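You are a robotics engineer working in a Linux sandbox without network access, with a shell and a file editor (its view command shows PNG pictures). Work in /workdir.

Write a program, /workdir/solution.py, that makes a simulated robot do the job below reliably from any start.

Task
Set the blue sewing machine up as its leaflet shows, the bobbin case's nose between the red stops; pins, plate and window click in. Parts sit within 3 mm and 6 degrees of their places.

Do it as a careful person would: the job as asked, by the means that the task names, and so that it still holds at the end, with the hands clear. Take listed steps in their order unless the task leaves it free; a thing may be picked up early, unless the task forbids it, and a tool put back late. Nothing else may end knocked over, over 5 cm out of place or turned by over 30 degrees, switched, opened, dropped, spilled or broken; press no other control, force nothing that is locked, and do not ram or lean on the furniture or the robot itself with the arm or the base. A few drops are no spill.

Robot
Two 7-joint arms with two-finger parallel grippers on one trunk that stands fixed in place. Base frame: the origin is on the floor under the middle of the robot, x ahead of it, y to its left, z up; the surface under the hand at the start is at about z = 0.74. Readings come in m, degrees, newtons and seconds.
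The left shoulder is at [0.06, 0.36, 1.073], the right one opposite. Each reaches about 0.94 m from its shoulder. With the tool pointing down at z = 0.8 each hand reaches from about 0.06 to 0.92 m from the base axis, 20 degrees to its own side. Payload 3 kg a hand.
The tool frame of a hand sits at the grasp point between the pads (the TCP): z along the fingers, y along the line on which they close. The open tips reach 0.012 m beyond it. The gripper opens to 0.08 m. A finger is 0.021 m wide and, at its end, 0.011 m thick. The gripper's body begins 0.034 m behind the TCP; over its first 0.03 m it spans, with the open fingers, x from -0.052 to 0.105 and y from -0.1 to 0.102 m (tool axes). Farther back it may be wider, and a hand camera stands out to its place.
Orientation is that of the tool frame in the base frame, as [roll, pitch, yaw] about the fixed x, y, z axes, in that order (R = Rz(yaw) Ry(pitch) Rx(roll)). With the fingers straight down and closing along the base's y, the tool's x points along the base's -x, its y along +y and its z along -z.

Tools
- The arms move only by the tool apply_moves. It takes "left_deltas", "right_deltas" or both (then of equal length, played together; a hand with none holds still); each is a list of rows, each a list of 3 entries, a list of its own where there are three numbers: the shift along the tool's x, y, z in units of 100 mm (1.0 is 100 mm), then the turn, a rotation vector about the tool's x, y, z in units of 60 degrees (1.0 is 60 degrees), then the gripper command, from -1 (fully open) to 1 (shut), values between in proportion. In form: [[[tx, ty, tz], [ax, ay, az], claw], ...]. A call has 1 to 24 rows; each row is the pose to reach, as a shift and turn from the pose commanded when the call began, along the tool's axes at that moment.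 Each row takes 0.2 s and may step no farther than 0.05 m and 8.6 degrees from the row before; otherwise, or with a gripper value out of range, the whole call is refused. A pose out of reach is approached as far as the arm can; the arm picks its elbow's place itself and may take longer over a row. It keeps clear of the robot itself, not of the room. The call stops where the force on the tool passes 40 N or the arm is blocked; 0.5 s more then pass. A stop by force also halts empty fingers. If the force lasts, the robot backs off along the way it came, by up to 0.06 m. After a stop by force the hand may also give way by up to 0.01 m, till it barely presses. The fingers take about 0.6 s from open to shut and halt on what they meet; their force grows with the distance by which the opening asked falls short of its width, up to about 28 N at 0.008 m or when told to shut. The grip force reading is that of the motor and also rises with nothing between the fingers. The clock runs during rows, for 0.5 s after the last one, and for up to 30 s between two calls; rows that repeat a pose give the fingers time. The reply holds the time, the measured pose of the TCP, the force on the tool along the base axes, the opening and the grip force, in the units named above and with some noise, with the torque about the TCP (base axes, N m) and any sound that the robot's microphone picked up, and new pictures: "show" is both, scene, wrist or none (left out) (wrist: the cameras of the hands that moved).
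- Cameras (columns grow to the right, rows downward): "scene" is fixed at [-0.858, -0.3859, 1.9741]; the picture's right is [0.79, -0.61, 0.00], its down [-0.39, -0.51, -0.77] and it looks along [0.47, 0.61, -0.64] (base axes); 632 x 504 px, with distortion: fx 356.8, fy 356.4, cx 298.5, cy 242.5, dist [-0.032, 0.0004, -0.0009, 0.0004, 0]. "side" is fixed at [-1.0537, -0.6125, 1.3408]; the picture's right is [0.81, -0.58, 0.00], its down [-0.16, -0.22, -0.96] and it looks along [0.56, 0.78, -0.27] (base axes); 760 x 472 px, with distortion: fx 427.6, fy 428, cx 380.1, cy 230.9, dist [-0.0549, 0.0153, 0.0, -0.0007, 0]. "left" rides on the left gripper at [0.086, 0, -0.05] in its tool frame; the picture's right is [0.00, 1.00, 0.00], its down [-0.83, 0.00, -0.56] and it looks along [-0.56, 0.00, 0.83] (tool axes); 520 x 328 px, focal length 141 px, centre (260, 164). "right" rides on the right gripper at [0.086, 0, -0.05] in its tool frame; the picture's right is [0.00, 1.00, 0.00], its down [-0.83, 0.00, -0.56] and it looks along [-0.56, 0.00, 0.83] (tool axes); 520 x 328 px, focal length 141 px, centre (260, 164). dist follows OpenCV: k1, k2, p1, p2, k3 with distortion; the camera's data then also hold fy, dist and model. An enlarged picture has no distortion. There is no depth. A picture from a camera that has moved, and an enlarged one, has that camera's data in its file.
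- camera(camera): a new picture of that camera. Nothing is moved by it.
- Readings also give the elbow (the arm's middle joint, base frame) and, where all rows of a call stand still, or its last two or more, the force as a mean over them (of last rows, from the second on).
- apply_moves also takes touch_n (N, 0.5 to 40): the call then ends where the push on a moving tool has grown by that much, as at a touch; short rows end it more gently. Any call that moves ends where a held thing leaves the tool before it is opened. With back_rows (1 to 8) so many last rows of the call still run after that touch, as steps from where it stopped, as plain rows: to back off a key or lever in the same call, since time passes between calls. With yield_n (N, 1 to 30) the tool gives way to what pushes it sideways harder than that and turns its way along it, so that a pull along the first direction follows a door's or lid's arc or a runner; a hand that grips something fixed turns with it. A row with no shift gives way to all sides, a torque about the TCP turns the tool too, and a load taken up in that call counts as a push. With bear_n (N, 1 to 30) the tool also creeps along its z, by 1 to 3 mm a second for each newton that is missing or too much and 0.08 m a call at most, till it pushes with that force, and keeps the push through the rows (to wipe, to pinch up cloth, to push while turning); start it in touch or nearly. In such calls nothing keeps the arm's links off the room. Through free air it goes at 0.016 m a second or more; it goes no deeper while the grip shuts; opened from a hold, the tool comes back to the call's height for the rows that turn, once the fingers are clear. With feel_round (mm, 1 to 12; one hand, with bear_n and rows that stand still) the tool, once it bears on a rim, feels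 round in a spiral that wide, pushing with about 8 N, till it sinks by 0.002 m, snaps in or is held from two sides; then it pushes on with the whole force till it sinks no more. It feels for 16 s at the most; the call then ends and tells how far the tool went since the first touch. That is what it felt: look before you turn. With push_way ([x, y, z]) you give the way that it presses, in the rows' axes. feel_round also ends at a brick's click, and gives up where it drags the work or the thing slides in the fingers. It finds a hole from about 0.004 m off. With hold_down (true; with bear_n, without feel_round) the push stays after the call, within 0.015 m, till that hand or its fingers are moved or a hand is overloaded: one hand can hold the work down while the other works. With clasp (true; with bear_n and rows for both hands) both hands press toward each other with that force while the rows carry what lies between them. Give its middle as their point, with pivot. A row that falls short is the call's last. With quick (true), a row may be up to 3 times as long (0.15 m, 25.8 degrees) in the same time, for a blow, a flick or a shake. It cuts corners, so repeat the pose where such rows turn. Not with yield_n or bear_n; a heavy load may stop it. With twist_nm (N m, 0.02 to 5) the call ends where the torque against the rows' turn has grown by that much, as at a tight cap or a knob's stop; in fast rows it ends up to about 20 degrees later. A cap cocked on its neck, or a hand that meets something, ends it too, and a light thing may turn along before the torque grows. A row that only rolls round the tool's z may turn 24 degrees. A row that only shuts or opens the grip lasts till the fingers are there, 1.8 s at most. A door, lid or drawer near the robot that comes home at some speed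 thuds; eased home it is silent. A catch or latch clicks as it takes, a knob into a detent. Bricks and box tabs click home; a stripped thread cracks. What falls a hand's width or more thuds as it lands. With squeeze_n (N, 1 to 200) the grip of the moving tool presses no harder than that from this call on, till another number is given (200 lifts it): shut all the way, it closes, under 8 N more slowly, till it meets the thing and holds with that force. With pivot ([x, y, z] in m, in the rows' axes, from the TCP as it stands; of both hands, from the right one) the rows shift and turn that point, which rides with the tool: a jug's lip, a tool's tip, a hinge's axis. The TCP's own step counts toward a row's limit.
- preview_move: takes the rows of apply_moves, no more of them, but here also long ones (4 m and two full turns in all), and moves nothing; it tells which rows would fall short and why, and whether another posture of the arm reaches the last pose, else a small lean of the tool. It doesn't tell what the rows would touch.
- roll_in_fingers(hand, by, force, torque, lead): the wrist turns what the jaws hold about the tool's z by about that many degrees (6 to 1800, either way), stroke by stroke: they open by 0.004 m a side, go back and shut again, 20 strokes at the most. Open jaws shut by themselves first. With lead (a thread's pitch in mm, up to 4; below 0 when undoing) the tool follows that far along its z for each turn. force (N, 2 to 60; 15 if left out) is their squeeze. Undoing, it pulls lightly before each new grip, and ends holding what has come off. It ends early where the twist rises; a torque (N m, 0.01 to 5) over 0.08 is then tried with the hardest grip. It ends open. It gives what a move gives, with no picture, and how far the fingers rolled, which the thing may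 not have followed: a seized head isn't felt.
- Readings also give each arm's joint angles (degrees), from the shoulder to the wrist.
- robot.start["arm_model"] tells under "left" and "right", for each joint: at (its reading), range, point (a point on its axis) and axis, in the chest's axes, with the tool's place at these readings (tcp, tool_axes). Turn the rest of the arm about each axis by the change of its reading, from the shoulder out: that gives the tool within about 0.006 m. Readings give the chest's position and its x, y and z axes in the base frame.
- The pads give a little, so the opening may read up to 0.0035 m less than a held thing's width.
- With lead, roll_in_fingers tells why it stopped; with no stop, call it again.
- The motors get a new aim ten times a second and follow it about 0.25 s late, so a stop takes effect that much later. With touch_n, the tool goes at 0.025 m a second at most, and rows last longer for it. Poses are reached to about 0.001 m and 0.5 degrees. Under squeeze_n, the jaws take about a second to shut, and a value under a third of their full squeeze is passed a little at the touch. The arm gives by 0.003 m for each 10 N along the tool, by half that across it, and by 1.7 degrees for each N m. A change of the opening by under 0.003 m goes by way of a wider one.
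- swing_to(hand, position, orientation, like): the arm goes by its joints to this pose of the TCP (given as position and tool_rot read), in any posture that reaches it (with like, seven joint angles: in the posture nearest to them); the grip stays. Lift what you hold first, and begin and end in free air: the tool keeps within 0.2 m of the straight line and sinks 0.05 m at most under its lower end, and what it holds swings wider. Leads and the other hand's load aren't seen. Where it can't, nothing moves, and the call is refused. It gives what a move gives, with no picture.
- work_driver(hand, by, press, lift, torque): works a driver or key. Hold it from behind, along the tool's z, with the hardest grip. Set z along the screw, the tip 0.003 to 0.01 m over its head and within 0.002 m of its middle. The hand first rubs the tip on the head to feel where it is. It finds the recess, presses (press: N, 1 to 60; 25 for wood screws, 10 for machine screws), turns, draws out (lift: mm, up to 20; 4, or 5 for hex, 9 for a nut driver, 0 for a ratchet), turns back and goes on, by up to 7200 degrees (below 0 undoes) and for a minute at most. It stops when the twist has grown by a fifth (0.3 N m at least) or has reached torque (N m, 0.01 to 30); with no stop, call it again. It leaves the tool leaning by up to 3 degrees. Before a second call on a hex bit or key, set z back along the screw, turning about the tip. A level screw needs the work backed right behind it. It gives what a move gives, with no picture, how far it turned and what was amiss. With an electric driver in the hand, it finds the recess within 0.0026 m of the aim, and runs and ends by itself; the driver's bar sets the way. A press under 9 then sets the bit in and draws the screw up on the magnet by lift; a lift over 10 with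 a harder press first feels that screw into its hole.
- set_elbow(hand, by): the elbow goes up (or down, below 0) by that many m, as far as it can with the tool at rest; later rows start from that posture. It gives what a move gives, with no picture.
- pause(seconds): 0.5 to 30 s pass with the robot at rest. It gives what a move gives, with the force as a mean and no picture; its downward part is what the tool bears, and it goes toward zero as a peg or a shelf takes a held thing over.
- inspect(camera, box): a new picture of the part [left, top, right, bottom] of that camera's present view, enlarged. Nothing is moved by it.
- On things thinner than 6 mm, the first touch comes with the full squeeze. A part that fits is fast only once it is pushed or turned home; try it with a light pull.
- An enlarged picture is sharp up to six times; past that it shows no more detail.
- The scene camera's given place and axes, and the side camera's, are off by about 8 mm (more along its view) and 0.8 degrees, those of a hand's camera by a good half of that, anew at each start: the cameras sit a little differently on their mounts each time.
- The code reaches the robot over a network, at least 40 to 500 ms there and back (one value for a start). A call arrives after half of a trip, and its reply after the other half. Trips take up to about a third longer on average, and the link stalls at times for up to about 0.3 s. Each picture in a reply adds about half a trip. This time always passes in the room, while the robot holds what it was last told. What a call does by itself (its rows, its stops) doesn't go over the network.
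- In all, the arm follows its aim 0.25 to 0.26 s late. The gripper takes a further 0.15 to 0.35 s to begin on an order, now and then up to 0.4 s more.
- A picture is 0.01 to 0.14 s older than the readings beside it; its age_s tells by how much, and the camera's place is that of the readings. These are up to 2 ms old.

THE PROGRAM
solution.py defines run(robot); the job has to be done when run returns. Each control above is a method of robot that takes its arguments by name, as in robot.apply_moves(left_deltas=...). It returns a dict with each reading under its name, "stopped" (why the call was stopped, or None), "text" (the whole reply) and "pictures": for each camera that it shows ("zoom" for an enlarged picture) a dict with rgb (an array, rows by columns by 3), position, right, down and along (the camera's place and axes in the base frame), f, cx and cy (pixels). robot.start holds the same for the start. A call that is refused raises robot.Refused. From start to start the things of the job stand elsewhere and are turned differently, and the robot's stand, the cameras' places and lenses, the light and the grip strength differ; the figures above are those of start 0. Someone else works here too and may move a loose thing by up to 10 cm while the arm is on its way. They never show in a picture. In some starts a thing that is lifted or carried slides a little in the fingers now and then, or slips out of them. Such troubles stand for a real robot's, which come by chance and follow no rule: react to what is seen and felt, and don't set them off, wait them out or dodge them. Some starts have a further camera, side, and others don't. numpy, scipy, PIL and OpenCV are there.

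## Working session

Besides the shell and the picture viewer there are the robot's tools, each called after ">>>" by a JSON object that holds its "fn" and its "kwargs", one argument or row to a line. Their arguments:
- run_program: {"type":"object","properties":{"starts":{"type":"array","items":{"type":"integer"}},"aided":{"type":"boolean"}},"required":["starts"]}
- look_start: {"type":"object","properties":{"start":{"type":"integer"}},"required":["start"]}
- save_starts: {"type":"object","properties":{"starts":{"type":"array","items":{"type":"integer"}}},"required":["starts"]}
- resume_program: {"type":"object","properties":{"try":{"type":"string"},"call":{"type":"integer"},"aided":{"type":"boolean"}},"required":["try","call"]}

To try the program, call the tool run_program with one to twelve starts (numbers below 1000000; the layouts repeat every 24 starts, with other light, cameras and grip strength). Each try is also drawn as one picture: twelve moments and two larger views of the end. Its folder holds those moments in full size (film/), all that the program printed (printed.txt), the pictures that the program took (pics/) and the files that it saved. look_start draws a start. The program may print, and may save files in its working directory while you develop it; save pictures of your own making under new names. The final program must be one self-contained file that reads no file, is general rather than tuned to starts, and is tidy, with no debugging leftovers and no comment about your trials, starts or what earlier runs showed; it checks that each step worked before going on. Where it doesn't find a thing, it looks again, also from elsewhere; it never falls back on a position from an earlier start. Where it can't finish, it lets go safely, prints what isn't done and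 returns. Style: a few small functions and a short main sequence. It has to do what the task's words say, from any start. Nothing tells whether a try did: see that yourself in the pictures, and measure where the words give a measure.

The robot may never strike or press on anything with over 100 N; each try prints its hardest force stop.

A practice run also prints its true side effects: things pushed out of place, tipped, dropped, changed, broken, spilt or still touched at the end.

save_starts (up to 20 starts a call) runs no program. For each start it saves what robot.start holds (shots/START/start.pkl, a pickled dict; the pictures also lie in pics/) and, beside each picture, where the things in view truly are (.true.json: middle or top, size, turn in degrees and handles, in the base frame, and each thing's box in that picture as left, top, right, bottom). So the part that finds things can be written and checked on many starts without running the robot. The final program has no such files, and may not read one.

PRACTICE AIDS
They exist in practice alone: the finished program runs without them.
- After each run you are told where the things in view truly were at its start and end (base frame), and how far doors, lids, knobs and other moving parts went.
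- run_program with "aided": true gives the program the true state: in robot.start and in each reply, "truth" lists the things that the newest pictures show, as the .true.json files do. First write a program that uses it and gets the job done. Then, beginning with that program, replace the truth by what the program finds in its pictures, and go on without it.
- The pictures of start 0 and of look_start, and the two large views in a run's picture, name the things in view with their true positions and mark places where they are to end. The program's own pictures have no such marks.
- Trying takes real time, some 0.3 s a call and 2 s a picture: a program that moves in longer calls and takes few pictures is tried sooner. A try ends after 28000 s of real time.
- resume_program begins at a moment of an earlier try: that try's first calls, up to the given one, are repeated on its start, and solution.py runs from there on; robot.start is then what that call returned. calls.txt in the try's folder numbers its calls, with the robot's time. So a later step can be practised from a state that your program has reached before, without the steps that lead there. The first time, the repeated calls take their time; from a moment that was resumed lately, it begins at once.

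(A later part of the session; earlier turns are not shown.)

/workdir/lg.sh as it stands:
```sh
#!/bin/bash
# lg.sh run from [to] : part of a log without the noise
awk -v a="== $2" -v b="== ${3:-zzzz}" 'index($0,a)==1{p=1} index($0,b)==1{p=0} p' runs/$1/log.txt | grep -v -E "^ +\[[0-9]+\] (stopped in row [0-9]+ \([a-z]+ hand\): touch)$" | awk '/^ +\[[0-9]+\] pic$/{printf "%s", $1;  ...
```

```bash
cd /workdir && sed -n 1,260p src/f_handle.py
```

```text
# ---------------------------------------------------------------- choosing a grip

def room(arm, hand, hold, thing, rise):
    """How well the arm can come down to that pose, with open fingers round the thing; under 0 if it can't."""
    reach = min(arm.spare_reach(hand), arm.spare_reach(raised(hand, rise)) + 2)
    opening = hold.width + 2 * hold.gap
    gap = np.interp(reach, (-900, 1, 8, 48), (-900, 0, 5, 12)) if at(hand, fingers(opening))[:, 2].min() > TABLE else -50
    for up in (0, rise / 2, rise) if reach > -15 else ():
        gap = min(gap, arm.clearance(raised(hand, up), opening, [thing]))
        if gap < 0:
            break
    return gap if reach > -15 else gap - 50


def ways(arm, thing, pose, hold, rise=0):
    """The room for each usable way to hold the thing at that pose."""
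    rooms = {way: room(arm, pose @ inv(hold.grip(*way)), hold, thing, rise or hold.rise) * (1 - hold.tilts.index(way[1]) / 20)
             for way in product(hold.yaws, hold.tilts, hold.offsets)}
    return {way: value for way, value in rooms.items() if value > 0}


def optimum(value, bounds):
    return differential_evolution(lambda x: -value(x), bounds, strategy="rand1bin", maxiter=50, popsize=20,
                                  atol=0.2, polish=False, seed=0).x


def slanted_hold(arm, thing, hold):
    """The slanted variant of the hold that has the most room at a thing which is hard to get at."""
    shape = thing.shape
    most_roll = 35 if shape in (SPOOL, CONE, ATTACHMENT) else 0

    def variant(x):
        yaw = hold.yaws[int(x[0] * len(hold.yaws) / 360)] if shape.period else round(x[0])
        return hold.slanted(shape.height, tuple(range(yaw, yaw + 360, shape.period or 15)), x[1], x[2] * most_roll)

    def value(x):
        trial = variant(x)
        grip = trial.grip(trial.yaws[0], *trial.tilts, *trial.offsets)
        return room(arm, thing.pose @ inv(grip), trial, thing, trial.rise) - abs(trial.roll) / 20 - abs(x[1]) / 60

    return variant(optimum(value, [(0, 359.9), (-85, 85) if shape is PIN else (-60, 60), (-1, 1)]))


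def handiest(arm, thing, hold):
    """The most room that either hand has at the thing, that hand, and the hold or a slanted variant of it."""
    def best(options):
        return max(((max(ways(hand, thing, thing.pose, option).values(), default=0), hand, option)
                    for hand, option in options), key=lambda item: item[0])

    plain = best([(arm, hold), (arm.other, hold)])
    if plain[0] > 3 or is_lying(thing.pose):
        return plain
    return best([plain[1:]] + [(hand, slanted_hold(hand, thing, hold)) for hand in (arm, arm.other)])


def pairs(here, there, shape):
    """Ways to take a thing here and to leave it there with one grip, the roomiest first."""
    found = [(a, b) for a, b in product(here, there) if a[1:] == b[1:] and (a[0] - b[0]) % (shape.period or 1) == 0]
    return sorted(found, key=lambda pair: 1 / here[pair[0]] + 1 / there[pair[1]])


def gap_around(things, thing, pose):
    """How far the thing would be from all others at that pose."""
    points = at(pose, thing.shape.points)
    return min(other.distance(points).min() for other in things if other is not thing and other.pose is not None)


def free_places(things, thing, postures):
    """Poses in which the thing can rest on the table for a while, the handiest first."""
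    spots = sorted(product(range(-150, 100, 40), range(-30, 500, 40)), key=lambda p: norm(np.subtract(p, (-70, 215))))
    places = (things[0].pose @ frame((*spot, 0)) @ posture for spot, posture in product(spots, postures))
    return (place for place in places if gap_around(things, thing, place) > 20)


# ---------------------------------------------------------------- picking up

def look_at(arm, thing, span=10):
    """Notes the pose of a thing that the camera faces."""
    view = arm.look(thing.middle, max(thing.shape.radius, thing.shape.height / 2) + span + 15 * is_lying(thing.pose))
    score, pose = measure(view, thing, arm.things, thing.pose, span, 0 if thing.shape is PIN else 14)
    if score < (0.45 if is_lying(thing.pose) else 0.55):
        raise Trouble(f"the {thing.name} is not where it should be")
    thing.pose = pose


def face(arm, thing, hand, then=()):
    """Brings the camera, turned as on that hand, to where it sees the thing from above. Tells whether it got there."""
    camera = hand @ CAMERA
    away = max(150, 2.8 * thing.shape.radius) + thing.shape.height / 2
    best = moved(hand, thing.middle - away * unit(camera[:3, 2] - (0, 0, 0.9)) - camera[:3, 3])
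    poses = (best, moved(best, 30 * unit(arm.shoulder - best[:3, 3]))) if camera[2, 2] < -0.25 else ()
    poses = chain(poses, viewpoints(arm, thing.middle, away + 30))
    return any(arm.travel(pose, then) for pose in islice(poses, 5) if arm.clearance(pose) > 3)


def close_on(arm, thing, hold, grip):
    if arm.set_opening(0):
        arm.set_opening(0)
    print("  width", arm.width) #D
    if not -4 - abs(hold.roll) / 2 < arm.width + 1 - hold.width < 4:
        arm.set_opening(hold.width + 2 * hold.gap)
        raise Trouble(f"the fingers missed the {thing.name}")
    arm.held, arm.grip = thing, inv(arm.pose) @ thing.pose
    arm.grip[1, 3] = grip[1, 3]


def grasp(arm, thing, hold, grip):
    """Measures the thing's place, comes down on it, closes the fingers and lifts it."""
    thing.misses += 1
    look_at(arm, thing)
    hand = thing.pose @ inv(grip)
    if arm.clearance(hand, arm.opening, [thing]) < -1.5:
        raise Trouble(f"the {thing.name} lies otherwise than it seemed")
    arm.reach(raised(hand, min(hold.rise, at(thing.pose, thing.shape.points)[:, 2].max() - hand[2, 3] + 35)))
    if arm.touch(hand, 4, 3) and (arm.pose - hand)[2, 3] > 2:
        raise Trouble(f"the fingers met something above the {thing.name}")
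    arm.settle(hand, 0.7, 1)
    close_on(arm, thing, hold, grip)
    thing.misses = 0
    arm.go(raised(arm.pose, 0.8 * hold.rise))


def best_room(rooms, there, shape):
    return max((rooms[way] for way, _ in pairs(rooms, there, shape)), default=0)


def pick(arm, thing, hold, there):
    """Takes the thing in a way that suits one of the ways there. Tells whether the arm could get at it."""
    here, best = ways(arm, thing, thing.pose, hold), {}
    for way, later in pairs(here, there, thing.shape):
        best.setdefault(way, later)
    options = list(best.items())[:4 + thing.misses]
    for way, later in options[thing.misses:] + options[:thing.misses]:
        hand = thing.pose @ inv(hold.grip(*way))
        arm.other.park()
        arm.opening = hold.width + 2 * hold.gap
        if face(arm, thing, hand, [hand]):
            print(" ", arm.side, "way", way, round(here[way], 1), later, round(there[later], 1)) #D
            thing.pose = thing.pose @ frame(yaw=way[0] - later[0])
            grasp(arm, thing, hold, hold.grip(*later))
            return True
    return False


CORNER = (95, 197)      # beside the machine, where the left hand gets at things
CONE_BY_TIP = Hold(25.5, 85.5, (-15, 0))
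REACHING = Hold(27, 30, (0, 27, 40, 50))
POKE = Hold(0, 0, (10, -10, 27, -27, 35, 43, -43, 50, -55), gap=0, edge=10.5, rise=10)
RIGHTING = (-60, -68, -76, 60)      # tilts with which a fallen thing can be stood up


def pushing_pose(arm, thing, ahead, shift, yaws):
    """The roomiest pose from which the rim of the held cone pushes the thing ahead: its room, itself and its yaw."""
    contact = frame(thing.pose[:3, 3] + (shift - thing.shape.radius) * ahead, azimuth(ahead))

    def hand(x):
        yaw, pitch, roll, height = x
        return contact @ frame((0, 0, height), 0, pitch, roll) @ frame((-19, 0, 0), yaw - azimuth(ahead)) @ inv(arm.grip)

    def value(x):
        reach = 3 * arm.spare_reach(hand(x))
        return reach - 50 if reach < -30 else min(reach, arm.clearance(hand(x), ignore=[thing]), 12 * (27 / x[3]) ** 4)

    best = optimum(value, [yaws, (-35, -6), (-25, 25), (27, 50)])
    print("  shove", value(best), best) #D
    return value(best), hand(best), best[0]


def shove(arm, thing, stroke, yaws):
    """Pushes the thing along the table, as far as there is room, and looks where it has got to.

    Gives the pose at which the hand began and the yaws to go on with, or None if there was no room at all."""
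    ahead = unit(stroke)
    gap, start, yaw = pushing_pose(arm, thing, ahead, -5, yaws)
    for length in norm(stroke) / np.array((1, 2, 4)) if gap > 0.5 else ():
        gap, end, end_yaw = pushing_pose(arm, thing, ahead, length, (yaw - 15, yaw + 15))
        if gap > 0.5:
            arm.reach(start)
            arm.touch(end, 8, 4)
            pushed = moved(thing.pose, length * ahead + (arm.pose - end)[:3, 3] * (1, 1, 0))
            arm.touch(arm.between([arm.pose, start], 7)[0], 15, 4)
            views = (hand.look(thing.shape.middle(pushed), 40) for hand in (arm, arm.other))
            fits = (measure(view, thing, arm.things, pushed, 12, 0) for view in views)
            thing.pose = first_clear(chain(fits, [(1, pushed)]), 0.55)
            return start, (end_yaw - 20, end_yaw + 20)


def next_stroke(arm, thing):
    """A short and clear way along the machine's back and then toward its corner, or None."""
    machine = arm.things[0].pose
    x, y, _ = at(inv(machine), thing.middle)
    way = at(machine, (CORNER[0] if y > 168 else x, CORNER[1], 0)) - thing.pose[:3, 3]
    others = [other for other in arm.things if other is not arm.held]
    for angle in (0, 15, -15, 30, -30, 45, -45) if norm(way) > 10 else ():
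        stroke = turn((0, 0, angle)) @ way * min(1, 30 / norm(way)) * (1, 1, 0)
        if all(gap_around(others, thing, moved(thing.pose, share * stroke)) > 4 for share in (0.5, 1)):
            return stroke


def push_out(arm, thing, cone):
    """If the thing stands behind the machine, where no hand fits, pushes it out with the cone to lengthen the hand."""
    x, y, _ = at(inv(arm.things[0].pose), thing.middle)
    if x < 105 or y > 215 or max(ways(arm.other, thing, thing.pose, REACHING).values(), default=0) > 5:
        return
    fetch(arm, cone, CONE_BY_TIP, dict.fromkeys(product((0,), CONE_BY_TIP.tilts, CONE_BY_TIP.offsets), 12))
    check_grip(arm)
    trail, yaws = [], (0, 360)
    while len(trail) < 8 and (stroke := next_stroke(arm, thing)) is not None and (done := shove(arm, thing, stroke, yaws)):
        start, yaws = done
        trail.append(start)
    while trail and arm.clearance(arm.pose, ignore=[thing]) < 3.5:
        arm.touch(trail.pop(), 15, 4)
    set_aside(arm)


def across(shape, tilts):
    """A hold round the middle of a thing that has fallen over."""
    width = 6 if shape is PIN else 2 * shape.middle(shape.postures[1])[2]
    offsets = tuple((3, 0, along) for along in ((0, -18, 18, 34) if shape is PIN else (0,)))
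    return Hold(width, shape.height / 2 - 9, tilts, offsets=offsets, gap=min(width / 2, 5), edge=0)


def loosened(thing, hold):
    """Holds that will do to move the thing, the best first, each with the postures in which it can be set down."""
    shape, yaws = thing.shape, range(0, 360, 45)
    if is_lying(thing.pose):
        fallen = [frame(yaw=yaw) @ shape.postures[1] for yaw in yaws]
        if shape is not PIN:
            yield across(shape, RIGHTING), [frame((0, 0, max(0, 20 - shape.height / 2)), yaw) for yaw in yaws]
        yield across(shape, (90, -90)), fallen
        yield across(shape, (70, -70, 110, -110, 45, -45, 135, -135)), fallen
        if shape.height < 70:
            yield Hold(shape.height, shape.height / 2, (0,), offsets=((0, 4, 0),), gap=4, roll=90), fallen
    else:
        if 4 < shape.height < 20 and thing.pose[2, 3] > TABLE + 30:
            higher = max(shape.height - hold.height - 3.7, 1.5)
            hold = replace(hold, offsets=tuple((x, y, higher) for x, y, _ in hold.offsets))
        yield hold if shape is FELT else replace(hold, tilts=(0, 15, -15, 27, -27, 40, -40, 50, -50)), [np.eye(4)]


def relay(arm, thing, hold, suits, least=0):
    """Lets the hand that has most room, if that is more than least, move the thing to a place that suits."""
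    for loose, postures in loosened(thing, hold):
        most, helper, loose = handiest(arm, thing, loose)
        places = filter(suits, free_places(arm.things, thing, postures))
        for place in islice(places, 4 * len(postures) if most > least else 0):
            if pick(helper, thing, loose, ways(helper, thing, place, loose)):
                return put_down(helper, place)


def slides(arm, thing, hold):
    """Ways along which the thing can slide without running into anything, the best first."""
    def gap(stroke):
        return gap_around(arm.things, thing, moved(thing.pose, stroke))

    def merit(stroke):
        pose = moved(thing.pose, stroke)
        pose = raised(pose, max(levels_at(thing.shape.sole(pose), thing, arm.things)) - thing.shape.sole(pose)[2])
        rooms = [value for (loose, _), hand in product(loosened(thing, hold), (arm, arm.other))
                 for value in ways(hand, thing, pose, loose).values()]
```

```bash
cd /workdir && sed -n 260,500p src/f_handle.py
```

```text
                 for value in ways(hand, thing, pose, loose).values()]
        inland = at(inv(arm.things[0].pose), thing.shape.middle(pose))[0] - TABLE_EDGE
        return min(max(rooms, default=0), 8) + min(gap(stroke), 25, inland - 50) / 4 - norm(stroke) / 40

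    least = min(gap(0), 3) - 2
    strokes = [turn((0, 0, angle)) @ (length, 0, 0) for length in (25, 50, 80) for angle in range(0, 360, 30)]
    clear = [stroke for stroke in strokes if all(gap(stroke * k / 6) > least for k in range(1, 7))]
    return sorted(clear, key=merit, reverse=True)


def drag_out(arm, thing, hold):
    """Puts the shut fingers on a low thing that they can't get round, and drags it into the open."""
    top = np.r_[thing.middle[:2], at(thing.pose, thing.shape.points)[:, 2].max()]
    is_low = top[2] - thing.shape.sole(thing.pose)[2] < 45 and top[2] < TABLE + 120
    rim = 0 if is_lying(thing.pose) else 0.7 * min(thing.shape.solids[0][3:5])
    for stroke in slides(arm, thing, hold)[:12] if is_low else ():
        for shift, helper in product((-3, rim), (arm, arm.other)):
            start = frame(top + shift * unit(stroke))
            here, there = (ways(helper, thing, pose, POKE) for pose in (start, moved(start, stroke)))
            if way := max(here.keys() & there.keys(), key=lambda way: min(here[way], there[way]), default=None):
                hand, helper.opening = start @ inv(POKE.grip(*way)), 0
                helper.other.park()
                if helper.travel(raised(hand, 10), [hand, moved(hand, stroke)]):
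                    print("  drag", helper.side, stroke, way, here[way], there[way]) #D
                    helper.touch(raised(hand, -15), 2, 3)
                    thing.pose, thing.misses = moved(thing.pose, helper.drag(stroke)), 0
                    return find_again(arm, thing)


def fetch(arm, thing, hold, there):
    """Gets the thing into the arm's hand, held in one of the ways there."""
    def room_at(place):
        return best_room(ways(arm, thing, place, hold), there, thing.shape)

    def suits(place):
        if is_lying(place) and thing.shape is not PIN:
            return max(ways(arm, thing, place, across(thing.shape, RIGHTING)).values(), default=0) > 3
        return all(room_at(thing.shape.turned(place, yaw)) > 3 for yaw in ((0, -8, 8) if thing.shape.period else (0,)))

    if thing.misses > 1:
        for tall in (other for other in arm.things if other.shape in (SPOOL, CONE) and other is not thing):
            clear_away(arm, tall, np.array([thing.middle + (0, 0, 30)]), 60)
        drag_out(arm, thing, hold)
    if (room := room_at(thing.pose)) < 3:
        relay(arm, thing, hold, suits, 2 * room)
    if not pick(arm, thing, hold, there):
        relay(arm, thing, hold, suits)
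        if not pick(arm, thing, hold, there):
            thing.misses += 2
            raise Trouble(f"neither hand can get at the {thing.name}")


def clear_away(arm, tall, points, least):
    """If the tall thing stands on the table nearer than least to the points, moves it well away from them."""
    def suits(place, gap=least + 40):
        return distance(tall.shape.solids, at(inv(place), points)).min() > gap

    if tall.pose[2, 3] < TABLE + 10 and not suits(tall.pose, least):
        relay(arm, tall, CONE_BY_TIP if tall.shape is CONE else REACHING, suits)


def clear_well(arm, cone):
    """Makes room for the hand's work in the well."""
    clear_away(arm, cone, at(tool(at(arm.things[0].pose, (*WELL, WELL_FLOOR + 20)), 0, 27), BODY_POINTS), 8)


def bearing(grip):
    """The heading of a tilted hand's fingers in the axes of the thing that it holds."""
    return np.degrees(np.arctan2(grip[2, 1], grip[2, 0]))


def meet(giver, grip):
    """Carries the held thing to the lowest place where the other hand, facing the giver, can take it with that grip."""
    thing, taker = giver.held, giver.other
    giver.grip = giver.grip @ frame(yaw=bearing(giver.grip) - bearing(grip) + 180)
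    tilt = np.degrees(np.arccos(giver.grip[2, :3] @ grip[2, :3])) / 2
    for z, y, x in product((150, 190, 230, 270), (340, 380, 300), (-50, -90)):
        hand = tool(at(giver.things[0].pose, (x, y, z)), -90 * taker.sign, tilt)
        poses = (giver, hand @ grip @ inv(giver.grip)), (taker, hand), (taker, hand @ frame((0, 0, -90)))
        if all(min(arm.spare_reach(pose), arm.clearance(pose, ignore=[thing])) > 20 for arm, pose in poses):
            if giver.travel(poses[0][1]):
                return
    raise Trouble(f"the hands have no room to pass the {thing.name}")


def hand_over(giver, hold, grip):
    """Passes the held round thing to the other hand."""
    thing, taker = giver.held, giver.other
    meet(giver, grip)
    check_grip(giver)
    taker.opening = hold.width + 20
    hand = thing.pose @ inv(grip)
    taker.reach(hand @ frame((0, 0, -90)))
    taker.go(hand @ frame((0, 0, -25)))
    taker.touch(hand, 4, 3)
    taker.settle(hand, 0.7, 1)
    close_on(taker, thing, hold, grip)
    giver.held = None
    giver.set_opening(hold.width + 20)
    giver.go(giver.pose @ frame((0, 0, -90)))
    giver.park()


# ---------------------------------------------------------------- putting down

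def check_grip(arm):
    """Looks at the thing in the fingers and notes how far it has slid and turned."""
    thing, shape, half = arm.held, arm.held.shape, arm.width / 2 + 0.5
    view = arm.look(thing.middle, max(24, shape.radius + 10, shape.height / 2 + 10))
    pads = [Thing("", Shape([box(-9, 9, half, half + 15, -34, 12), box(-9, 9, -half - 15, -half, -34, 12)]), arm.pose)]
    is_edge_on = shape.height < 20 and shape is not HOOK and unit(at(inv(thing.pose), view.eye))[2] < 0.45
    best = thing.pose if is_edge_on else best_fit(view, shape, thing.pose, arm.pose, pads)
    if shape is CASE and unhidden(at(best, dots(5, 12, 21)), view.eye, pads).all():
        best = pointed(view, shape, best, 40)
    print("  held", round(arm.width, 1), "agree", round(agreement(view, shape, thing.pose, pads), 2), round(agreement(view, shape, best, pads), 2), "shift 0", (best - thing.pose)[:3, 3], turn_vector(inv(thing.pose) @ best)) #D
    thing.pose, arm.grip = best, inv(arm.pose) @ best


def best_fit(view, shape, pose, hand, others):
    """The pose into which a thing has slid between the fingers of that hand; the noted one unless the view is clear."""
    pivot = hand @ frame((0, 0, 9))
    unslid = refine([view], shape, pose, (0, 1, 0, 0, 0, 0), others, axes=pivot)
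    starts = [unslid]
    for pitch in (0, -10, 10):
        turned = pivot @ frame(pitch=pitch) @ inv(pivot) @ unslid
        starts += search(view, shape, turned, (6, 0, 6), step=0.75, count=1, others=others, axes=hand)

    def merit(fit):
        shift = norm(at(fit, shape.points) - at(unslid, shape.points), axis=1).mean()
        return agreement(view, shape, fit, others) - 0.02 * shift - 0.005 * norm(turn_vector(inv(pose) @ fit))

    best = max((refine([view], shape, start, (2, 0.3, 2, 0, 4, 0), others, axes=pivot) for start in starts), key=merit)
    return best if merit(best) > merit(unslid) + 0.04 else pose


def above(arm, seat):
    return (arm.held.pose - seat)[2, 3]


def lower(arm, seat, entry, leave, shy):
    """Brings the held thing to entry above its seat and shy short of it, then down to leave above it.

    If it catches on a rim, feels round for the way in."""
    arm.reach(raised(seat @ inv(arm.grip), entry + 18), [seat @ inv(arm.grip)])
    check_grip(arm)
    if arm.held.shape is PLATE and arm.width < 24:
        raise Trouble("the finger has slid off the lip of the plate's hole")
    hand = seat @ inv(arm.grip)
    start = raised(seat @ frame((-shy, 0, 0)) @ inv(arm.grip), entry)
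    if not arm.touch(start, 3, 4):
        arm.settle(start)
    for width in (3, 5, 8, None):
        if not arm.touch(raised(arm.pose, max(leave - 1 - above(arm, seat), -8)), 3) and above(arm, seat) > leave + 1:
            arm.touch(raised(arm.pose, leave - 1 - above(arm, seat)), 4, 3)
        print("  lowered", (arm.pose - hand)[:3, 3]) #D
        if above(arm, seat) < leave + 2:
            break
        if not width:
            raise Trouble(f"the {arm.held.name} does not go in")
        arm.feel_round(width, 8)
    centred = raised(hand, above(arm, seat) + 0.5)
    if norm((arm.pose - centred)[:2, 3]) > 1 and not arm.touch(centred, 3):
        arm.settle(centred, 0.5, 1)
        print("  lowered", (arm.pose - hand)[:3, 3]) #D


def let_go(arm, pose, gap, rise):
    """Opens the fingers by gap a side and draws them up."""
    arm.set_opening(arm.width + 1 + 2 * gap)
    arm.held.pose, arm.held = pose, None
    arm.go(raised(arm.pose, max(rise, 25)), step=15)


def put_down(arm, place):
    """Sets the held thing down. If it has turned in the fingers, the hand makes up for that where there is room."""
    shape, planned = arm.held.shape, place @ inv(arm.grip)
    arm.reach(raised(planned, 25))
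    check_grip(arm)
    hand = place @ inv(arm.grip)
    if arm.clearance(hand) < 4:
        hand = moved(planned, shape.middle(place) - shape.middle(planned @ arm.grip))
    depth = np.clip(arm.clearance(hand) - 1, -8, 3)
    arm.touch(raised(hand, 7 - depth), 3, 4)
    arm.touch(raised(hand, -depth), 2)
    print("  put down", (arm.pose - hand)[:3, 3]) #D
    let_go(arm, raised(place, TABLE - shape.sole(place)[2]), 5, shape.height + 25)


@dataclass
class Press:
    """How the finger tips press on the middle of a part."""
    height: float                 # at which they come to rest above the part's seat
    opening: float = 0
    tilt: float = 27
    yaw: float = 0
    sway: tuple = (2.5, 2.5, 0)   # along x, along y and about z, to rub the part in
    drag: tuple = (0, 0)          # how far it is rubbed along x, and along y away from the finger that meets it first


def rub(arm, shift, sway):
    """Presses down and sways while it goes by the shift, so that a part under the tips finds its seat."""
    poses = []
    for angle in np.linspace(0, 4 * np.pi, 23):
        size = min(1, angle / 2, (4 * np.pi - angle) / 2)
        x, y, twist = size * np.multiply(sway, (np.cos(angle), np.sin(angle), np.sin(angle / 2)))
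        poses.append(moved(arm.pose, np.multiply(shift, min(1, angle / 4)) + (x, y, 0), (0, 0, twist)))
    arm.play(poses, bear_n=5, push_way=(-arm.pose[2, :3]).tolist())
    arm.go(raised(arm.pose, 5))


def press(arm, part, seat, how, clicks):
    """Presses on a part until it is down and there have been that many clicks; rubs it if it stands proud."""
    arm.other.park()
    arm.opening, snaps = how.opening, arm.clicks < clicks
    tips = frame((-10.5 * min(how.tilt / 15, 1), 0, -12))
    hand, home = (tool(at(pose, (0, 0, how.height)), how.yaw, how.tilt) @ tips for pose in (part.pose, seat))
    arm.reach(moved(hand, (-3, 0, 20)))
    for rubs_left in (3, 2, 1, 0):
        arm.touch(raised(hand, 7), 3, 4)
        torque = arm.torque
        arm.touch(raised(hand, -6), 12 if snaps else 3)
        height, downhill = (arm.pose - home)[2, 3], np.sign(torque - arm.torque)[0]
        print("  pressed", (arm.pose - home)[:3, 3], arm.clicks, arm.torque - torque) #D
        is_home = arm.clicks >= clicks if snaps else -1.5 < height < 0.8
        if is_home or height < -4 or not rubs_left:
            break
        rub(arm, np.multiply((*how.drag, 0), (1, downhill, 0)) + (home - hand)[:3, 3] * (1, 1, 0), how.sway)
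        hand = home
    arm.go(raised(arm.pose, 8), moved(arm.pose, (-3, 0, 20)))
    if not is_home:
        part.pose = raised(seat, max(height, 0))
        raise Trouble(f"the {part.name} is not home")
```

>>> {"fn": "run_program", "kwargs": {
  "starts": [204,196,208,210,193,209]
}}

```text
start 204: the program ran to its end; ended at 1512 s after 707 calls; force stops 0; side effects: none; picture: runs/068_start204/film.png
truly, at the start (base frame, m): rotary hook middle [0.615, 0.059, 0.746], turned 81.0 degrees; bobbin case middle [0.76, 0.032, 0.746], turned -90.0 degrees; wound bobbin middle [0.645, 0.207, 0.746], turned -124.0 degrees; bare bobbin middle [0.622, 0.288, 0.746], turned -91.0 degrees; flat-bed attachment middle [0.854, 0.296, 0.766], turned 108.0 degrees; spool felt middle [0.745, 0.184, 0.755], turned -91.0 degrees; spool felt middle [0.744, 0.114, 0.755], turned -91.0 degrees; sewing cone middle [0.637, 0.406, 0.788], turned 50.0 degrees; thread spool middle [0.857, -0.095, 0.768], turned 92.0 degrees; spool holder middle [0.58, 0.147, 0.746], turned 147.0 degrees; hook plate middle [0.746, 0.319, 0.755], turned -91.0 degrees; bobbin window middle [0.745, 0.239, 0.758], turned -91.0 degrees; spool pin middle [0.862, 0.144, 0.793], turned -101.0 degrees; spool pin middle [0.852, 0.09, 0.793], turned -101.0 degrees; blue sewing machine stitch dial middle [0.715, -0.312, 0.875], turned to 0.0 degrees (shut 0.0, open 240.0); blue sewing machine handwheel middle [0.758, -0.374, 0.925], turned to 0.0 degrees (shut 0.0, open 360.0)
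truly, at the end (base frame, m): rotary hook middle [0.69, -0.095, 0.793], turned 73.0 degrees; bobbin case middle [0.695, -0.094, 0.797], turned -89.0 degrees; wound bobbin middle [0.689, -0.095, 0.8], turned -122.0 degrees; bare bobbin middle [0.747, -0.328, 0.989], turned -46.0 degrees; flat-bed attachment middle [0.635, -0.125, 0.786], turned 90.0 degrees; spool felt middle [0.76, -0.18, 0.982], turned -180.0 degrees; spool felt middle [0.759, -0.26, 0.982], turned 153.0 degrees; sewing cone middle [0.76, -0.18, 1.032], turned 82.0 degrees; thread spool middle [0.76, -0.26, 1.012], turned -8.0 degrees; spool holder middle [0.761, -0.261, 1.046], turned -167.0 degrees; hook plate middle [0.69, -0.095, 0.81], turned -90.0 degrees; bobbin window middle [0.69, -0.095, 0.815], turned -89.0 degrees; spool pin middle [0.76, -0.26, 1.009], turned 109.0 degrees; spool pin middle [0.76, -0.18, 1.009], turned 120.0 degrees; blue sewing machine handwheel middle [0.758, -0.374, 0.925], turned to -0.0 degrees (shut 0.0, open 360.0); blue sewing machine stitch dial middle [0.715, -0.312, 0.875], turned to 0.0 degrees (shut 0.0, open 240.0)
truly, parts that move: blue sewing machine stitch dial turns from 0 (shut) to 240 (open) degrees: 0 at the start, 0 to 0 on the way, 0 at the end; blue sewing machine handwheel turns from 0 (shut) to 360 (open) degrees: 0 at the start, 0 to 0 on the way, -0 at the end

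start 196: the program ran to its end; ended at 1589 s after 770 calls; force stops 0; side effects: none; picture: runs/068_start196/film.png
truly, at the start (base frame, m): rotary hook middle [0.606, 0.027, 0.746], turned 94.0 degrees; bobbin case middle [0.566, 0.124, 0.746], turned 124.0 degrees; wound bobbin middle [0.595, 0.206, 0.746], turned -72.0 degrees; bare bobbin middle [0.567, 0.278, 0.746], turned -80.0 degrees; flat-bed attachment middle [0.783, 0.31, 0.766], turned -94.0 degrees; spool felt middle [0.687, 0.179, 0.755], turned -91.0 degrees; spool felt middle [0.685, 0.109, 0.755], turned -91.0 degrees; sewing cone middle [0.562, 0.399, 0.788], turned 119.0 degrees; thread spool middle [0.79, -0.059, 0.768], turned -96.0 degrees; spool holder middle [0.536, 0.191, 0.746], turned -104.0 degrees; hook plate middle [0.689, 0.314, 0.755], turned -91.0 degrees; bobbin window middle [0.688, 0.234, 0.758], turned -91.0 degrees; spool pin middle [0.791, 0.132, 0.793], turned -90.0 degrees; spool pin middle [0.791, 0.077, 0.793], turned -90.0 degrees; blue sewing machine stitch dial middle [0.665, -0.312, 0.875], turned to 0.0 degrees (shut 0.0, open 240.0); blue sewing machine handwheel middle [0.708, -0.374, 0.925], turned to 0.0 degrees (shut 0.0, open 360.0)
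truly, at the end (base frame, m): rotary hook middle [0.64, -0.095, 0.793], turned -164.0 degrees; bobbin case middle [0.646, -0.095, 0.797], turned -90.0 degrees; wound bobbin middle [0.641, -0.095, 0.8], turned -86.0 degrees; bare bobbin middle [0.697, -0.328, 0.989], turned -9.0 degrees; flat-bed attachment middle [0.585, -0.125, 0.786], turned -90.0 degrees; spool felt middle [0.709, -0.18, 0.982], turned 14.0 degrees; spool felt middle [0.71, -0.26, 0.982], turned -84.0 degrees; sewing cone middle [0.709, -0.18, 1.032], turned -86.0 degrees; thread spool middle [0.711, -0.26, 1.012], turned 6.0 degrees; spool holder middle [0.711, -0.26, 1.047], turned -71.0 degrees; hook plate middle [0.64, -0.095, 0.81], turned -90.0 degrees; bobbin window middle [0.64, -0.095, 0.815], turned -90.0 degrees; spool pin middle [0.71, -0.26, 1.01], turned 58.0 degrees; spool pin middle [0.71, -0.18, 1.009], turned 165.0 degrees; blue sewing machine handwheel middle [0.708, -0.374, 0.925], turned to 0.0 degrees (shut 0.0, open 360.0); blue sewing machine stitch dial middle [0.665, -0.312, 0.875], turned to 0.0 degrees (shut 0.0, open 240.0)
truly, parts that move: blue sewing machine stitch dial turns from 0 (shut) to 240 (open) degrees: 0 at the start, 0 to 0 on the way, 0 at the end; blue sewing machine handwheel turns from 0 (shut) to 360 (open) degrees: 0 at the start, 0 to 0 on the way, 0 at the end

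start 208: the program ran to its end; ended at 1290 s after 578 calls; force stops 0; side effects: none; picture: runs/068_start208/film.png
truly, at the start (base frame, m): rotary hook middle [0.51, 0.028, 0.746], turned -134.0 degrees; bobbin case middle [0.58, 0.054, 0.746], turned -51.0 degrees; wound bobbin middle [0.522, 0.096, 0.746], turned 66.0 degrees; bare bobbin middle [0.568, 0.273, 0.746], turned -128.0 degrees; flat-bed attachment middle [0.802, 0.201, 0.766], turned -89.0 degrees; spool felt middle [0.696, 0.148, 0.755], turned -90.0 degrees; spool felt middle [0.695, 0.078, 0.755], turned -90.0 degrees; sewing cone middle [0.597, -0.035, 0.788], turned 21.0 degrees; thread spool middle [0.819, -0.09, 0.768], turned -120.0 degrees; spool holder middle [0.617, 0.181, 0.746], turned -40.0 degrees; hook plate middle [0.696, 0.283, 0.755], turned -90.0 degrees; bobbin window middle [0.696, 0.203, 0.758], turned -90.0 degrees; spool pin middle [0.792, 0.04, 0.793], turned -92.0 degrees; spool pin middle [0.791, -0.015, 0.793], turned -92.0 degrees; blue sewing machine middle [0.658, -0.25, 0.869], turned -90.0 degrees; blue sewing machine stitch dial middle [0.665, -0.362, 0.875], turned to 0.0 degrees (shut 0.0, open 240.0)
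truly, at the end (base frame, m): rotary hook middle [0.64, -0.144, 0.793], turned -1.0 degrees; bobbin case middle [0.644, -0.144, 0.797], turned -91.0 degrees; wound bobbin middle [0.64, -0.144, 0.8], turned 67.0 degrees; bare bobbin middle [0.697, -0.378, 0.989], turned -53.0 degrees; flat-bed attachment middle [0.585, -0.175, 0.786], turned -90.0 degrees; spool felt middle [0.71, -0.231, 0.983], turned 45.0 degrees; spool felt middle [0.71, -0.31, 0.982], turned -60.0 degrees; sewing cone middle [0.71, -0.23, 1.032], turned 112.0 degrees; thread spool middle [0.709, -0.31, 1.012], turned -48.0 degrees; spool holder middle [0.709, -0.311, 1.046], turned 67.0 degrees; hook plate middle [0.64, -0.145, 0.81], turned -90.0 degrees; bobbin window middle [0.64, -0.145, 0.815], turned -91.0 degrees; spool pin middle [0.71, -0.31, 1.01], turned 159.0 degrees; spool pin middle [0.71, -0.23, 1.01], turned 136.0 degrees; blue sewing machine handwheel middle [0.708, -0.424, 0.925], turned to -0.0 degrees (shut 0.0, open 360.0); blue sewing machine stitch dial middle [0.665, -0.362, 0.875], turned to 0.0 degrees (shut 0.0, open 240.0)
truly, parts that move: blue sewing machine stitch dial turns from 0 (shut) to 240 (open) degrees: 0 at the start, 0 to 0 on the way, 0 at the end; blue sewing machine handwheel turns from 0 (shut) to 360 (open) degrees: 0 at the start, 0 to 0 on the way, -0 at the end

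start 210: the program ran to its end; ended at 1305 s after 571 calls; force stops 0; side effects: none; picture: runs/068_start210/film.png
truly, at the start (base frame, m): rotary hook middle [0.562, -0.002, 0.746], turned -48.0 degrees; bobbin case middle [0.565, 0.091, 0.746], turned 111.0 degrees; wound bobbin middle [0.596, 0.178, 0.746], turned 0.0 degrees; bare bobbin middle [0.604, 0.324, 0.746], turned 42.0 degrees; flat-bed attachment middle [0.784, 0.282, 0.766], turned -96.0 degrees; spool felt middle [0.683, 0.097, 0.755], turned -94.0 degrees; spool felt middle [0.679, 0.027, 0.755], turned -94.0 degrees; sewing cone middle [0.536, 0.266, 0.788], turned -58.0 degrees; thread spool middle [0.809, -0.136, 0.768], turned 70.0 degrees; spool holder middle [0.546, 0.176, 0.746], turned 124.0 degrees; hook plate middle [0.692, 0.231, 0.755], turned -94.0 degrees; bobbin window middle [0.687, 0.151, 0.758], turned -94.0 degrees; spool pin middle [0.775, 0.068, 0.793], turned -87.0 degrees; spool pin middle [0.778, 0.013, 0.793], turned -87.0 degrees; blue sewing machine middle [0.658, -0.25, 0.869], turned -90.0 degrees; blue sewing machine stitch dial middle [0.665, -0.362, 0.875], turned to 0.0 degrees (shut 0.0, open 240.0)
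truly, at the end (base frame, m): rotary hook middle [0.64, -0.145, 0.793], turned -48.0 degrees; bobbin case middle [0.646, -0.145, 0.797], turned -89.0 degrees; wound bobbin middle [0.641, -0.145, 0.8], turned -70.0 degrees; bare bobbin middle [0.697, -0.378, 0.989], turned 86.0 degrees; flat-bed attachment middle [0.585, -0.175, 0.786], turned -90.0 degrees; spool felt middle [0.71, -0.23, 0.982], turned -138.0 degrees; spool felt middle [0.71, -0.31, 0.982], turned -64.0 degrees; sewing cone middle [0.71, -0.23, 1.032], turned -148.0 degrees; thread spool middle [0.71, -0.31, 1.012], turned 158.0 degrees; spool holder middle [0.71, -0.31, 1.046], turned -72.0 degrees; hook plate middle [0.64, -0.145, 0.81], turned -90.0 degrees; bobbin window middle [0.64, -0.145, 0.815], turned -89.0 degrees; spool pin middle [0.71, -0.31, 1.01], turned 60.0 degrees; spool pin middle [0.71, -0.23, 1.01], turned 151.0 degrees; blue sewing machine handwheel middle [0.708, -0.424, 0.925], turned to 0.0 degrees (shut 0.0, open 360.0); blue sewing machine stitch dial middle [0.665, -0.362, 0.875], turned to 0.0 degrees (shut 0.0, open 240.0)
truly, parts that move: blue sewing machine stitch dial turns from 0 (shut) to 240 (open) degrees: 0 at the start, 0 to 0 on the way, 0 at the end; blue sewing machine handwheel turns from 0 (shut) to 360 (open) degrees: 0 at the start, 0 to 0 on the way, 0 at the end

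start 193: the program ran to its end; ended at 440 s after 293 calls; force stops 0; side effects: none; picture: runs/068_start193/film.png
truly, at the start (base frame, m): rotary hook middle [0.535, -0.05, 0.746], turned -23.0 degrees; bobbin case middle [0.6, 0.031, 0.746], turned -67.0 degrees; wound bobbin middle [0.553, 0.161, 0.746], turned -88.0 degrees; bare bobbin middle [0.573, 0.209, 0.746], turned -14.0 degrees; flat-bed attachment middle [0.787, 0.21, 0.766], turned -87.0 degrees; spool felt middle [0.693, 0.119, 0.755], turned -91.0 degrees; spool felt middle [0.692, 0.049, 0.755], turned -91.0 degrees; sewing cone middle [0.554, 0.288, 0.788], turned 160.0 degrees; thread spool middle [0.831, -0.129, 0.768], turned 31.0 degrees; spool holder middle [0.52, 0.104, 0.746], turned 60.0 degrees; hook plate middle [0.696, 0.254, 0.755], turned -91.0 degrees; bobbin window middle [0.694, 0.174, 0.758], turned -91.0 degrees; spool pin middle [0.772, 0.046, 0.793], turned -87.0 degrees; spool pin middle [0.775, -0.009, 0.793], turned -87.0 degrees; blue sewing machine stitch dial middle [0.665, -0.412, 0.875], turned to 0.0 degrees (shut 0.0, open 240.0); blue sewing machine middle [0.658, -0.3, 0.869], turned -90.0 degrees
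truly, at the end (base frame, m): rotary hook middle [0.639, -0.195, 0.793], turned -23.0 degrees; bobbin case middle [0.645, -0.194, 0.797], turned -90.0 degrees; wound bobbin middle [0.64, -0.194, 0.8], turned -108.0 degrees; bare bobbin middle [0.573, 0.209, 0.746], turned -14.0 degrees; flat-bed attachment middle [0.805, 0.266, 0.766], turned -85.0 degrees; spool felt middle [0.693, 0.119, 0.755], turned -91.0 degrees; spool felt middle [0.692, 0.049, 0.755], turned -91.0 degrees; sewing cone middle [0.554, 0.288, 0.788], turned 160.0 degrees; thread spool middle [0.831, -0.129, 0.768], turned 31.0 degrees; spool holder middle [0.52, 0.104, 0.746], turned 60.0 degrees; hook plate middle [0.64, -0.195, 0.81], turned -90.0 degrees; bobbin window middle [0.64, -0.195, 0.815], turned -90.0 degrees; spool pin middle [0.772, 0.046, 0.793], turned -87.0 degrees; spool pin middle [0.775, -0.009, 0.793], turned -87.0 degrees; blue sewing machine handwheel middle [0.708, -0.474, 0.925], turned to -0.0 degrees (shut 0.0, open 360.0); blue sewing machine stitch dial middle [0.665, -0.412, 0.875], turned to 0.0 degrees (shut 0.0, open 240.0)
truly, parts that move: blue sewing machine stitch dial turns from 0 (shut) to 240 (open) degrees: 0 at the start, 0 to 0 on the way, 0 at the end; blue sewing machine handwheel turns from 0 (shut) to 360 (open) degrees: 0 at the start, 0 to 0 on the way, -0 at the end
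Stopped: the attachment could not be fitted. Not fitted: attachment, right pin, left pin, left felt, right felt, spool, cone, bare bobbin, spool holder.

start 209: the program ran to its end; ended at 1095 s after 551 calls; force stops 0; side effects: none; picture: runs/068_start209/film.png
truly, at the start (base frame, m): rotary hook middle [0.614, 0.229, 0.746], turned 5.0 degrees; bobbin case middle [0.667, -0.046, 0.746], turned 177.0 degrees; wound bobbin middle [0.626, 0.028, 0.746], turned 180.0 degrees; bare bobbin middle [0.582, 0.1, 0.746], turned -61.0 degrees; flat-bed attachment middle [0.821, 0.215, 0.766], turned -71.0 degrees; spool felt middle [0.705, 0.114, 0.755], turned -95.0 degrees; spool felt middle [0.699, 0.044, 0.755], turned -95.0 degrees; sewing cone middle [0.596, 0.311, 0.788], turned 68.0 degrees; thread spool middle [0.807, -0.13, 0.768], turned 154.0 degrees; spool holder middle [0.576, 0.0, 0.746], turned -43.0 degrees; hook plate middle [0.717, 0.249, 0.755], turned -95.0 degrees; bobbin window middle [0.71, 0.169, 0.758], turned -95.0 degrees; spool pin middle [0.795, 0.03, 0.793], turned -90.0 degrees; spool pin middle [0.795, -0.025, 0.793], turned -90.0 degrees; blue sewing machine stitch dial middle [0.665, -0.412, 0.875], turned to 0.0 degrees (shut 0.0, open 240.0); blue sewing machine middle [0.658, -0.3, 0.869], turned -90.0 degrees
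truly, at the end (base frame, m): rotary hook middle [0.64, -0.195, 0.793], turned -52.0 degrees; bobbin case middle [0.645, -0.195, 0.797], turned -90.0 degrees; wound bobbin middle [0.639, -0.196, 0.8], turned 180.0 degrees; bare bobbin middle [0.697, -0.428, 0.989], turned 74.0 degrees; flat-bed attachment middle [0.585, -0.225, 0.786], turned -90.0 degrees; spool felt middle [0.71, -0.36, 0.982], turned 86.0 degrees; spool felt middle [0.71, -0.28, 0.982], turned -139.0 degrees; sewing cone middle [0.71, -0.28, 1.032], turned 59.0 degrees; thread spool middle [0.71, -0.36, 1.012], turned -45.0 degrees; spool holder middle [0.71, -0.36, 1.046], turned -111.0 degrees; hook plate middle [0.64, -0.195, 0.81], turned -90.0 degrees; bobbin window middle [0.64, -0.195, 0.815], turned -90.0 degrees; spool pin middle [0.71, -0.36, 1.009], turned 55.0 degrees; spool pin middle [0.71, -0.28, 1.01], turned 135.0 degrees; blue sewing machine handwheel middle [0.708, -0.474, 0.925], turned to 0.0 degrees (shut 0.0, open 360.0); blue sewing machine stitch dial middle [0.665, -0.412, 0.875], turned to 0.0 degrees (shut 0.0, open 240.0)
truly, parts that move: blue sewing machine stitch dial turns from 0 (shut) to 240 (open) degrees: 0 at the start, 0 to 0 on the way, 0 at the end; blue sewing machine handwheel turns from 0 (shut) to 360 (open) degrees: 0 at the start, 0 to 0 on the way, 0 at the end
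```

```bash
cd /workdir; ./sm.sh 068 | grep -E "^--|!!"; W=190 ./lg.sh 068_start193 attachment end
```

```text
-- 068_start193
ttachment 192 m(-0.1,-0.2,0;-0;0.73) !!the fingers met something above the attachment. s26.] 0.45[147. 558. 26.] m(0.4,-0.2,0;0.1;0.84) m(0.3,-0.1,0;-0.1;0.73) !!the fingers met something above the attachment. s26.] 0.47[145. 579. 26.] m(1.5,-0.2,0;0.1;0.83) m(-0.2,0,0;-0.1;0.74) !!the fingers met something above the attachment. s26.] 0.50[156. 566. 26.] m(1.4,0.1,0;0.1;0.85) m(-0.6,-0.3,0;0.1;0.74) !!the fingers met something above the attachment. s26.] 0.46[147. 554. 26.] m(0.5,-0.3,0;0.3;0.87) m(0.3,-0.4,0;0.1;0.73) !!the fingers met something above the attachment. s26.] 0.47[145. 579. 26.] m(0.2,-0.5,0;0.1;0.85) m(0.3,-0.3,0;0;0.73) !!the fingers met something above the attachment. s26.] 0.47[145. 579. 26.] m(1.1,-0,0;0;0.87) m(0.2,-0.4,0;0;0.73) !!the fingers met something above the attachment. s26.] 0.51[136. 566. 26.] m(0.4,-0.2,0;-0;0.88) !!the attachment could not be fitted. Not fitted: attachment,  
-- 068_start196
hook       68 m(-0.1,0.5,0;0;0.91) !!the hook slipped out of the fingers. s6.] 0.64[-62. 220. 6.] m(0.2,-0.9,0;0;0.95) m(-0,0.3,0;0;0.93) !!the fingers missed the hook. s0.69[ 37. 215. 6.] m(0.8,-0.7,0;0;0.84) m(0.2,0.3,0;0;0.76) h(0.1>0.8;-0.1,-0,1.1) PUT m(0.3,-0,0;0;0.81) h(0.2>0.6;0.1,0,0.8) L(-2.4,0.2,10.4) L(-0.7,-0.3,10.5) P(0) 
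plate     222 m(0.1,0.6,0;-1.1;0.95) h(0.3>0.3;0,0,0) !!the finger has slid off the lip of the plate's hole. h(0.3>0.3;0,0,0) PUT s2.] 0.55[-0. 92. 21.] m(0.6,-0.2,0;0;0.98) m(0.1,-0.2,0;0.2;0.96) h(0.3>0.3;0,0,0) L(0.1,0.1,4.5) SNAP P(-0.2) 
push      331 m(0.3,-0.1,0;0;0.95) !!the cone slipped out of the fingers. s48.] 0.56[-94. 549. 48.] m(-0.1,-0.2,0;0;0.94) sspool 0.54[113. 151. 14.]L m(-15.1,63.8,0;-0;0.19) sspot spool sspot spool s28.] 0.41[122. 129. 14.]L m(0.1,-0.6,0;0;0.99) m(-0.3,-0.5,0;0;0.96) !!the cone slipped out of the fingers. s16.]L 0.58[-91. 624. 16.]L m(0.3,0.4,0;0;0.84) sspool 0.45[117. 153. 14.]L sspot spool sspot spool s28.] 0.43[120. 130. 14.]L m(0.5,-0.6,0;0;0.99) m(0.5,-0.1,0;0;0.86) h(0.4>0.9;-0.5,-1.1,-0.7) PUT m(0.7,1.4,0;-0;0.96) h(0.9>0.9;0,0,0) m(-5.3,-1.4,0;0;0.9) m(1.2,-0.6,0;0;0.74) m(0.4,-0.5,0;0;0.8) h(0.9>0.9;0,0,0) PUT 
ight felt 605 m(-0.6,-0.6,0;-0;0.93) !!the right felt slipped out of the fingers. s0.91[ 26. 308. 15.] m(1.6,-0.7,-5.3;0;0.86) m(-0.2,-0.3,0;-0;0.93) h(0.7>0.9;0.5,-0.2,-0.5) L(0.8,-0.7,33.6) L(-0.3,1.1,33.9) m(-0.5,0.3,0;-0;0.86) 
-- 068_start204
bbin case  86 m(0.2,-0.1,0;1;0.9) h(0.7>0.8;0,0,0) PUT m(0.3,0.3,0;-0;0.94) !!the fingers missed the bobbin case. scase 0.90[-80. 291. 6.] m(0.6,0.5,0;-0.5;0.8) m(-0.5,-0.2,0;-0;0.93) h(0.5>0.5;0,0,0) L(-0.2,0.2,3.2) P(-0.2) m(-0.3,-0.1,0;-1;0.69) 
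spool     478 m(-0.1,-0,0;-0;0.97) h(-0.1>0.2;-0.1,-4.6,4.4) PUT m(6.2,6.3,0;0;0.29) !!the spool is not where it should be. s14.]L 0.58[-56. 197. 20.]L m(0.9,0.6,0;-0;0.84) m(-0.1,0.7,0;0;0.81) h(0.7>0.9;-0.4,-0,-0.3) PUT m(0.5,-1.2,0;-0;0.88) h(0.7>0.9;0.2,0.7,-0.6) PUT !!neither hand can get at the spool. s14.]L 0.54[-73. 281. 14.]L m(0.1,-0.5,0;0;0.86) s14.]L 0.45[-67. 302. 14.]L m(41.3,39.5,0;-0;0.87) m(0.3,0.8,0;-0;0.92) h(0.6>0.6;0,0,0) PUT m(-1.8,3.7,0;0;0.87) h(0.5>0.5;0,0,0) PUT m(0.3,-0.2,0;0;0.99) h(0.5>0.9;0.7,0.4,-0) L(-0.2,0.6,-0.2) m(-0.3,0.4,0;-0;0.83) 
-- 068_start208
plate     174 m(0.3,0.6,0;-0.1;0.96) !!the plate slipped out of the fingers. s0.47[ 30. 523. 8.] m(-2.4,1.1,7;1.8;0.91) m(0.7,0.1,0;-0.2;0.95) h(0.7>0.7;0,0,0) L(0.2,0.1,4.5) SNAP P(-0.6) 
-- 068_start209
ttachment 207 m(0.1,-0.7,0;-0.3;0.68) !!the fingers met something above the attachment. s26.] 0.45[158. 525. 26.] m(2.4,0.8,0;0.2;0.9) m(-0,-0.6,0;0;0.92) h(0.2>0.5;-0.1,1.7,-0.1) PUT m(1.3,-1.6,0;0;0.72) h(0.6>0.6;0,0,0) L(-0.1,-0.1,5.8) P(0.1) 
-- 068_start210
== attachment: call 192, clock 298, cpu 45
  left way (270, 0, (30, 0, 0)) 12.0 (270, 0, (30, 0, 0)) 12
[195]  measure attachment [-0.11 -0.21  0.  ] -0.0 0.73
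Trying again: the fingers met something above the attachment.
[204]spot attachment 0.82[147. 567.  26.] 0.56[135. 566.  26.] 0.45[147. 558.  26.]
[207]  measure attachment [ 0.39 -0.17  0.  ] 0.1 0.84
  left way (270, 10, (40, 0, 0)) 11.4 (270, 10, (40, 0, 0)) 12
[210]  measure attachment [ 0.26 -0.12  0.  ] -0.1 0.73
Trying again: the fingers met something above the attachment.
[218]spot attachment 0.97[146. 567.  26.] 0.52[136. 566.  26.] 0.47[145. 579.  26.]
[221]  measure attachment [ 1.5  -0.16  0.  ] 0.1 0.83
  left way (90, 0, (30, 0, 0)) 8.0 (270, 0, (30, 0, 0)) 12
[224]  measure attachment [-0.2  0.   0. ] -0.1 0.74
Trying again: the fingers met something above the attachment.
[232]spot attachment 0.96[146. 567.  26.] 0.64[138. 566.  26.] 0.50[156. 566.  26.]
[235]  measure attachment [1.41 0.07 0.  ] 0.1 0.85
  left way (90, 10, (40, 0, 0)) 7.0 (270, 10, (40, 0, 0)) 12
[238]  measure attachment [-0.61 -0.29  0.  ] 0.1 0.74
Trying again: the fingers met something above the attachment.
[246]spot attachment 0.93[147. 567.  26.] 0.66[137. 566.  26.] 0.46[147. 554.  26.]
[249]  measure attachment [ 0.52 -0.33  0.  ] 0.3 0.87
  left way (270, 0, (30, 0, 0)) 11.6 (270, 0, (30, 0, 0)) 12
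[252]  measure attachment [ 0.26 -0.38  0.  ] 0.1 0.73
Trying again: the fingers met something above the attachment.
[260]spot attachment 0.92[147. 567.  26.] 0.66[138. 566.  26.] 0.47[145. 579.  26.]
[263]  measure attachment [ 0.16 -0.5   0.  ] 0.1 0.85
  left way (270, 0, (30, 0, 0)) 11.6 (270, 0, (30, 0, 0)) 12
[266]  measure attachment [ 0.33 -0.35  0.  ] 0.0 0.73
Trying again: the fingers met something above the attachment.
[274]spot attachment 0.97[146. 567.  26.] 0.66[138. 566.  26.] 0.47[145. 579.  26.]
[277]  measure attachment [ 1.09 -0.02  0.  ] 0.0 0.87
  left way (270, 0, (30, 0, 0)) 11.6 (270, 0, (30, 0, 0)) 12
[280]  measure attachment [ 0.16 -0.37  0.  ] 0.0 0.73
Trying again: the fingers met something above the attachment.
[288]spot attachment 0.92[147. 567.  26.] 0.54[156. 566.  26.] 0.51[136. 566.  26.]
[291]  measure attachment [ 0.36 -0.23  0.  ] -0.0 0.88
Stopped: the attachment could not be fitted. Not fitted: attachment, right pin, left pin, left felt, right felt, spool, cone, bare bobbin, spool holder.
```

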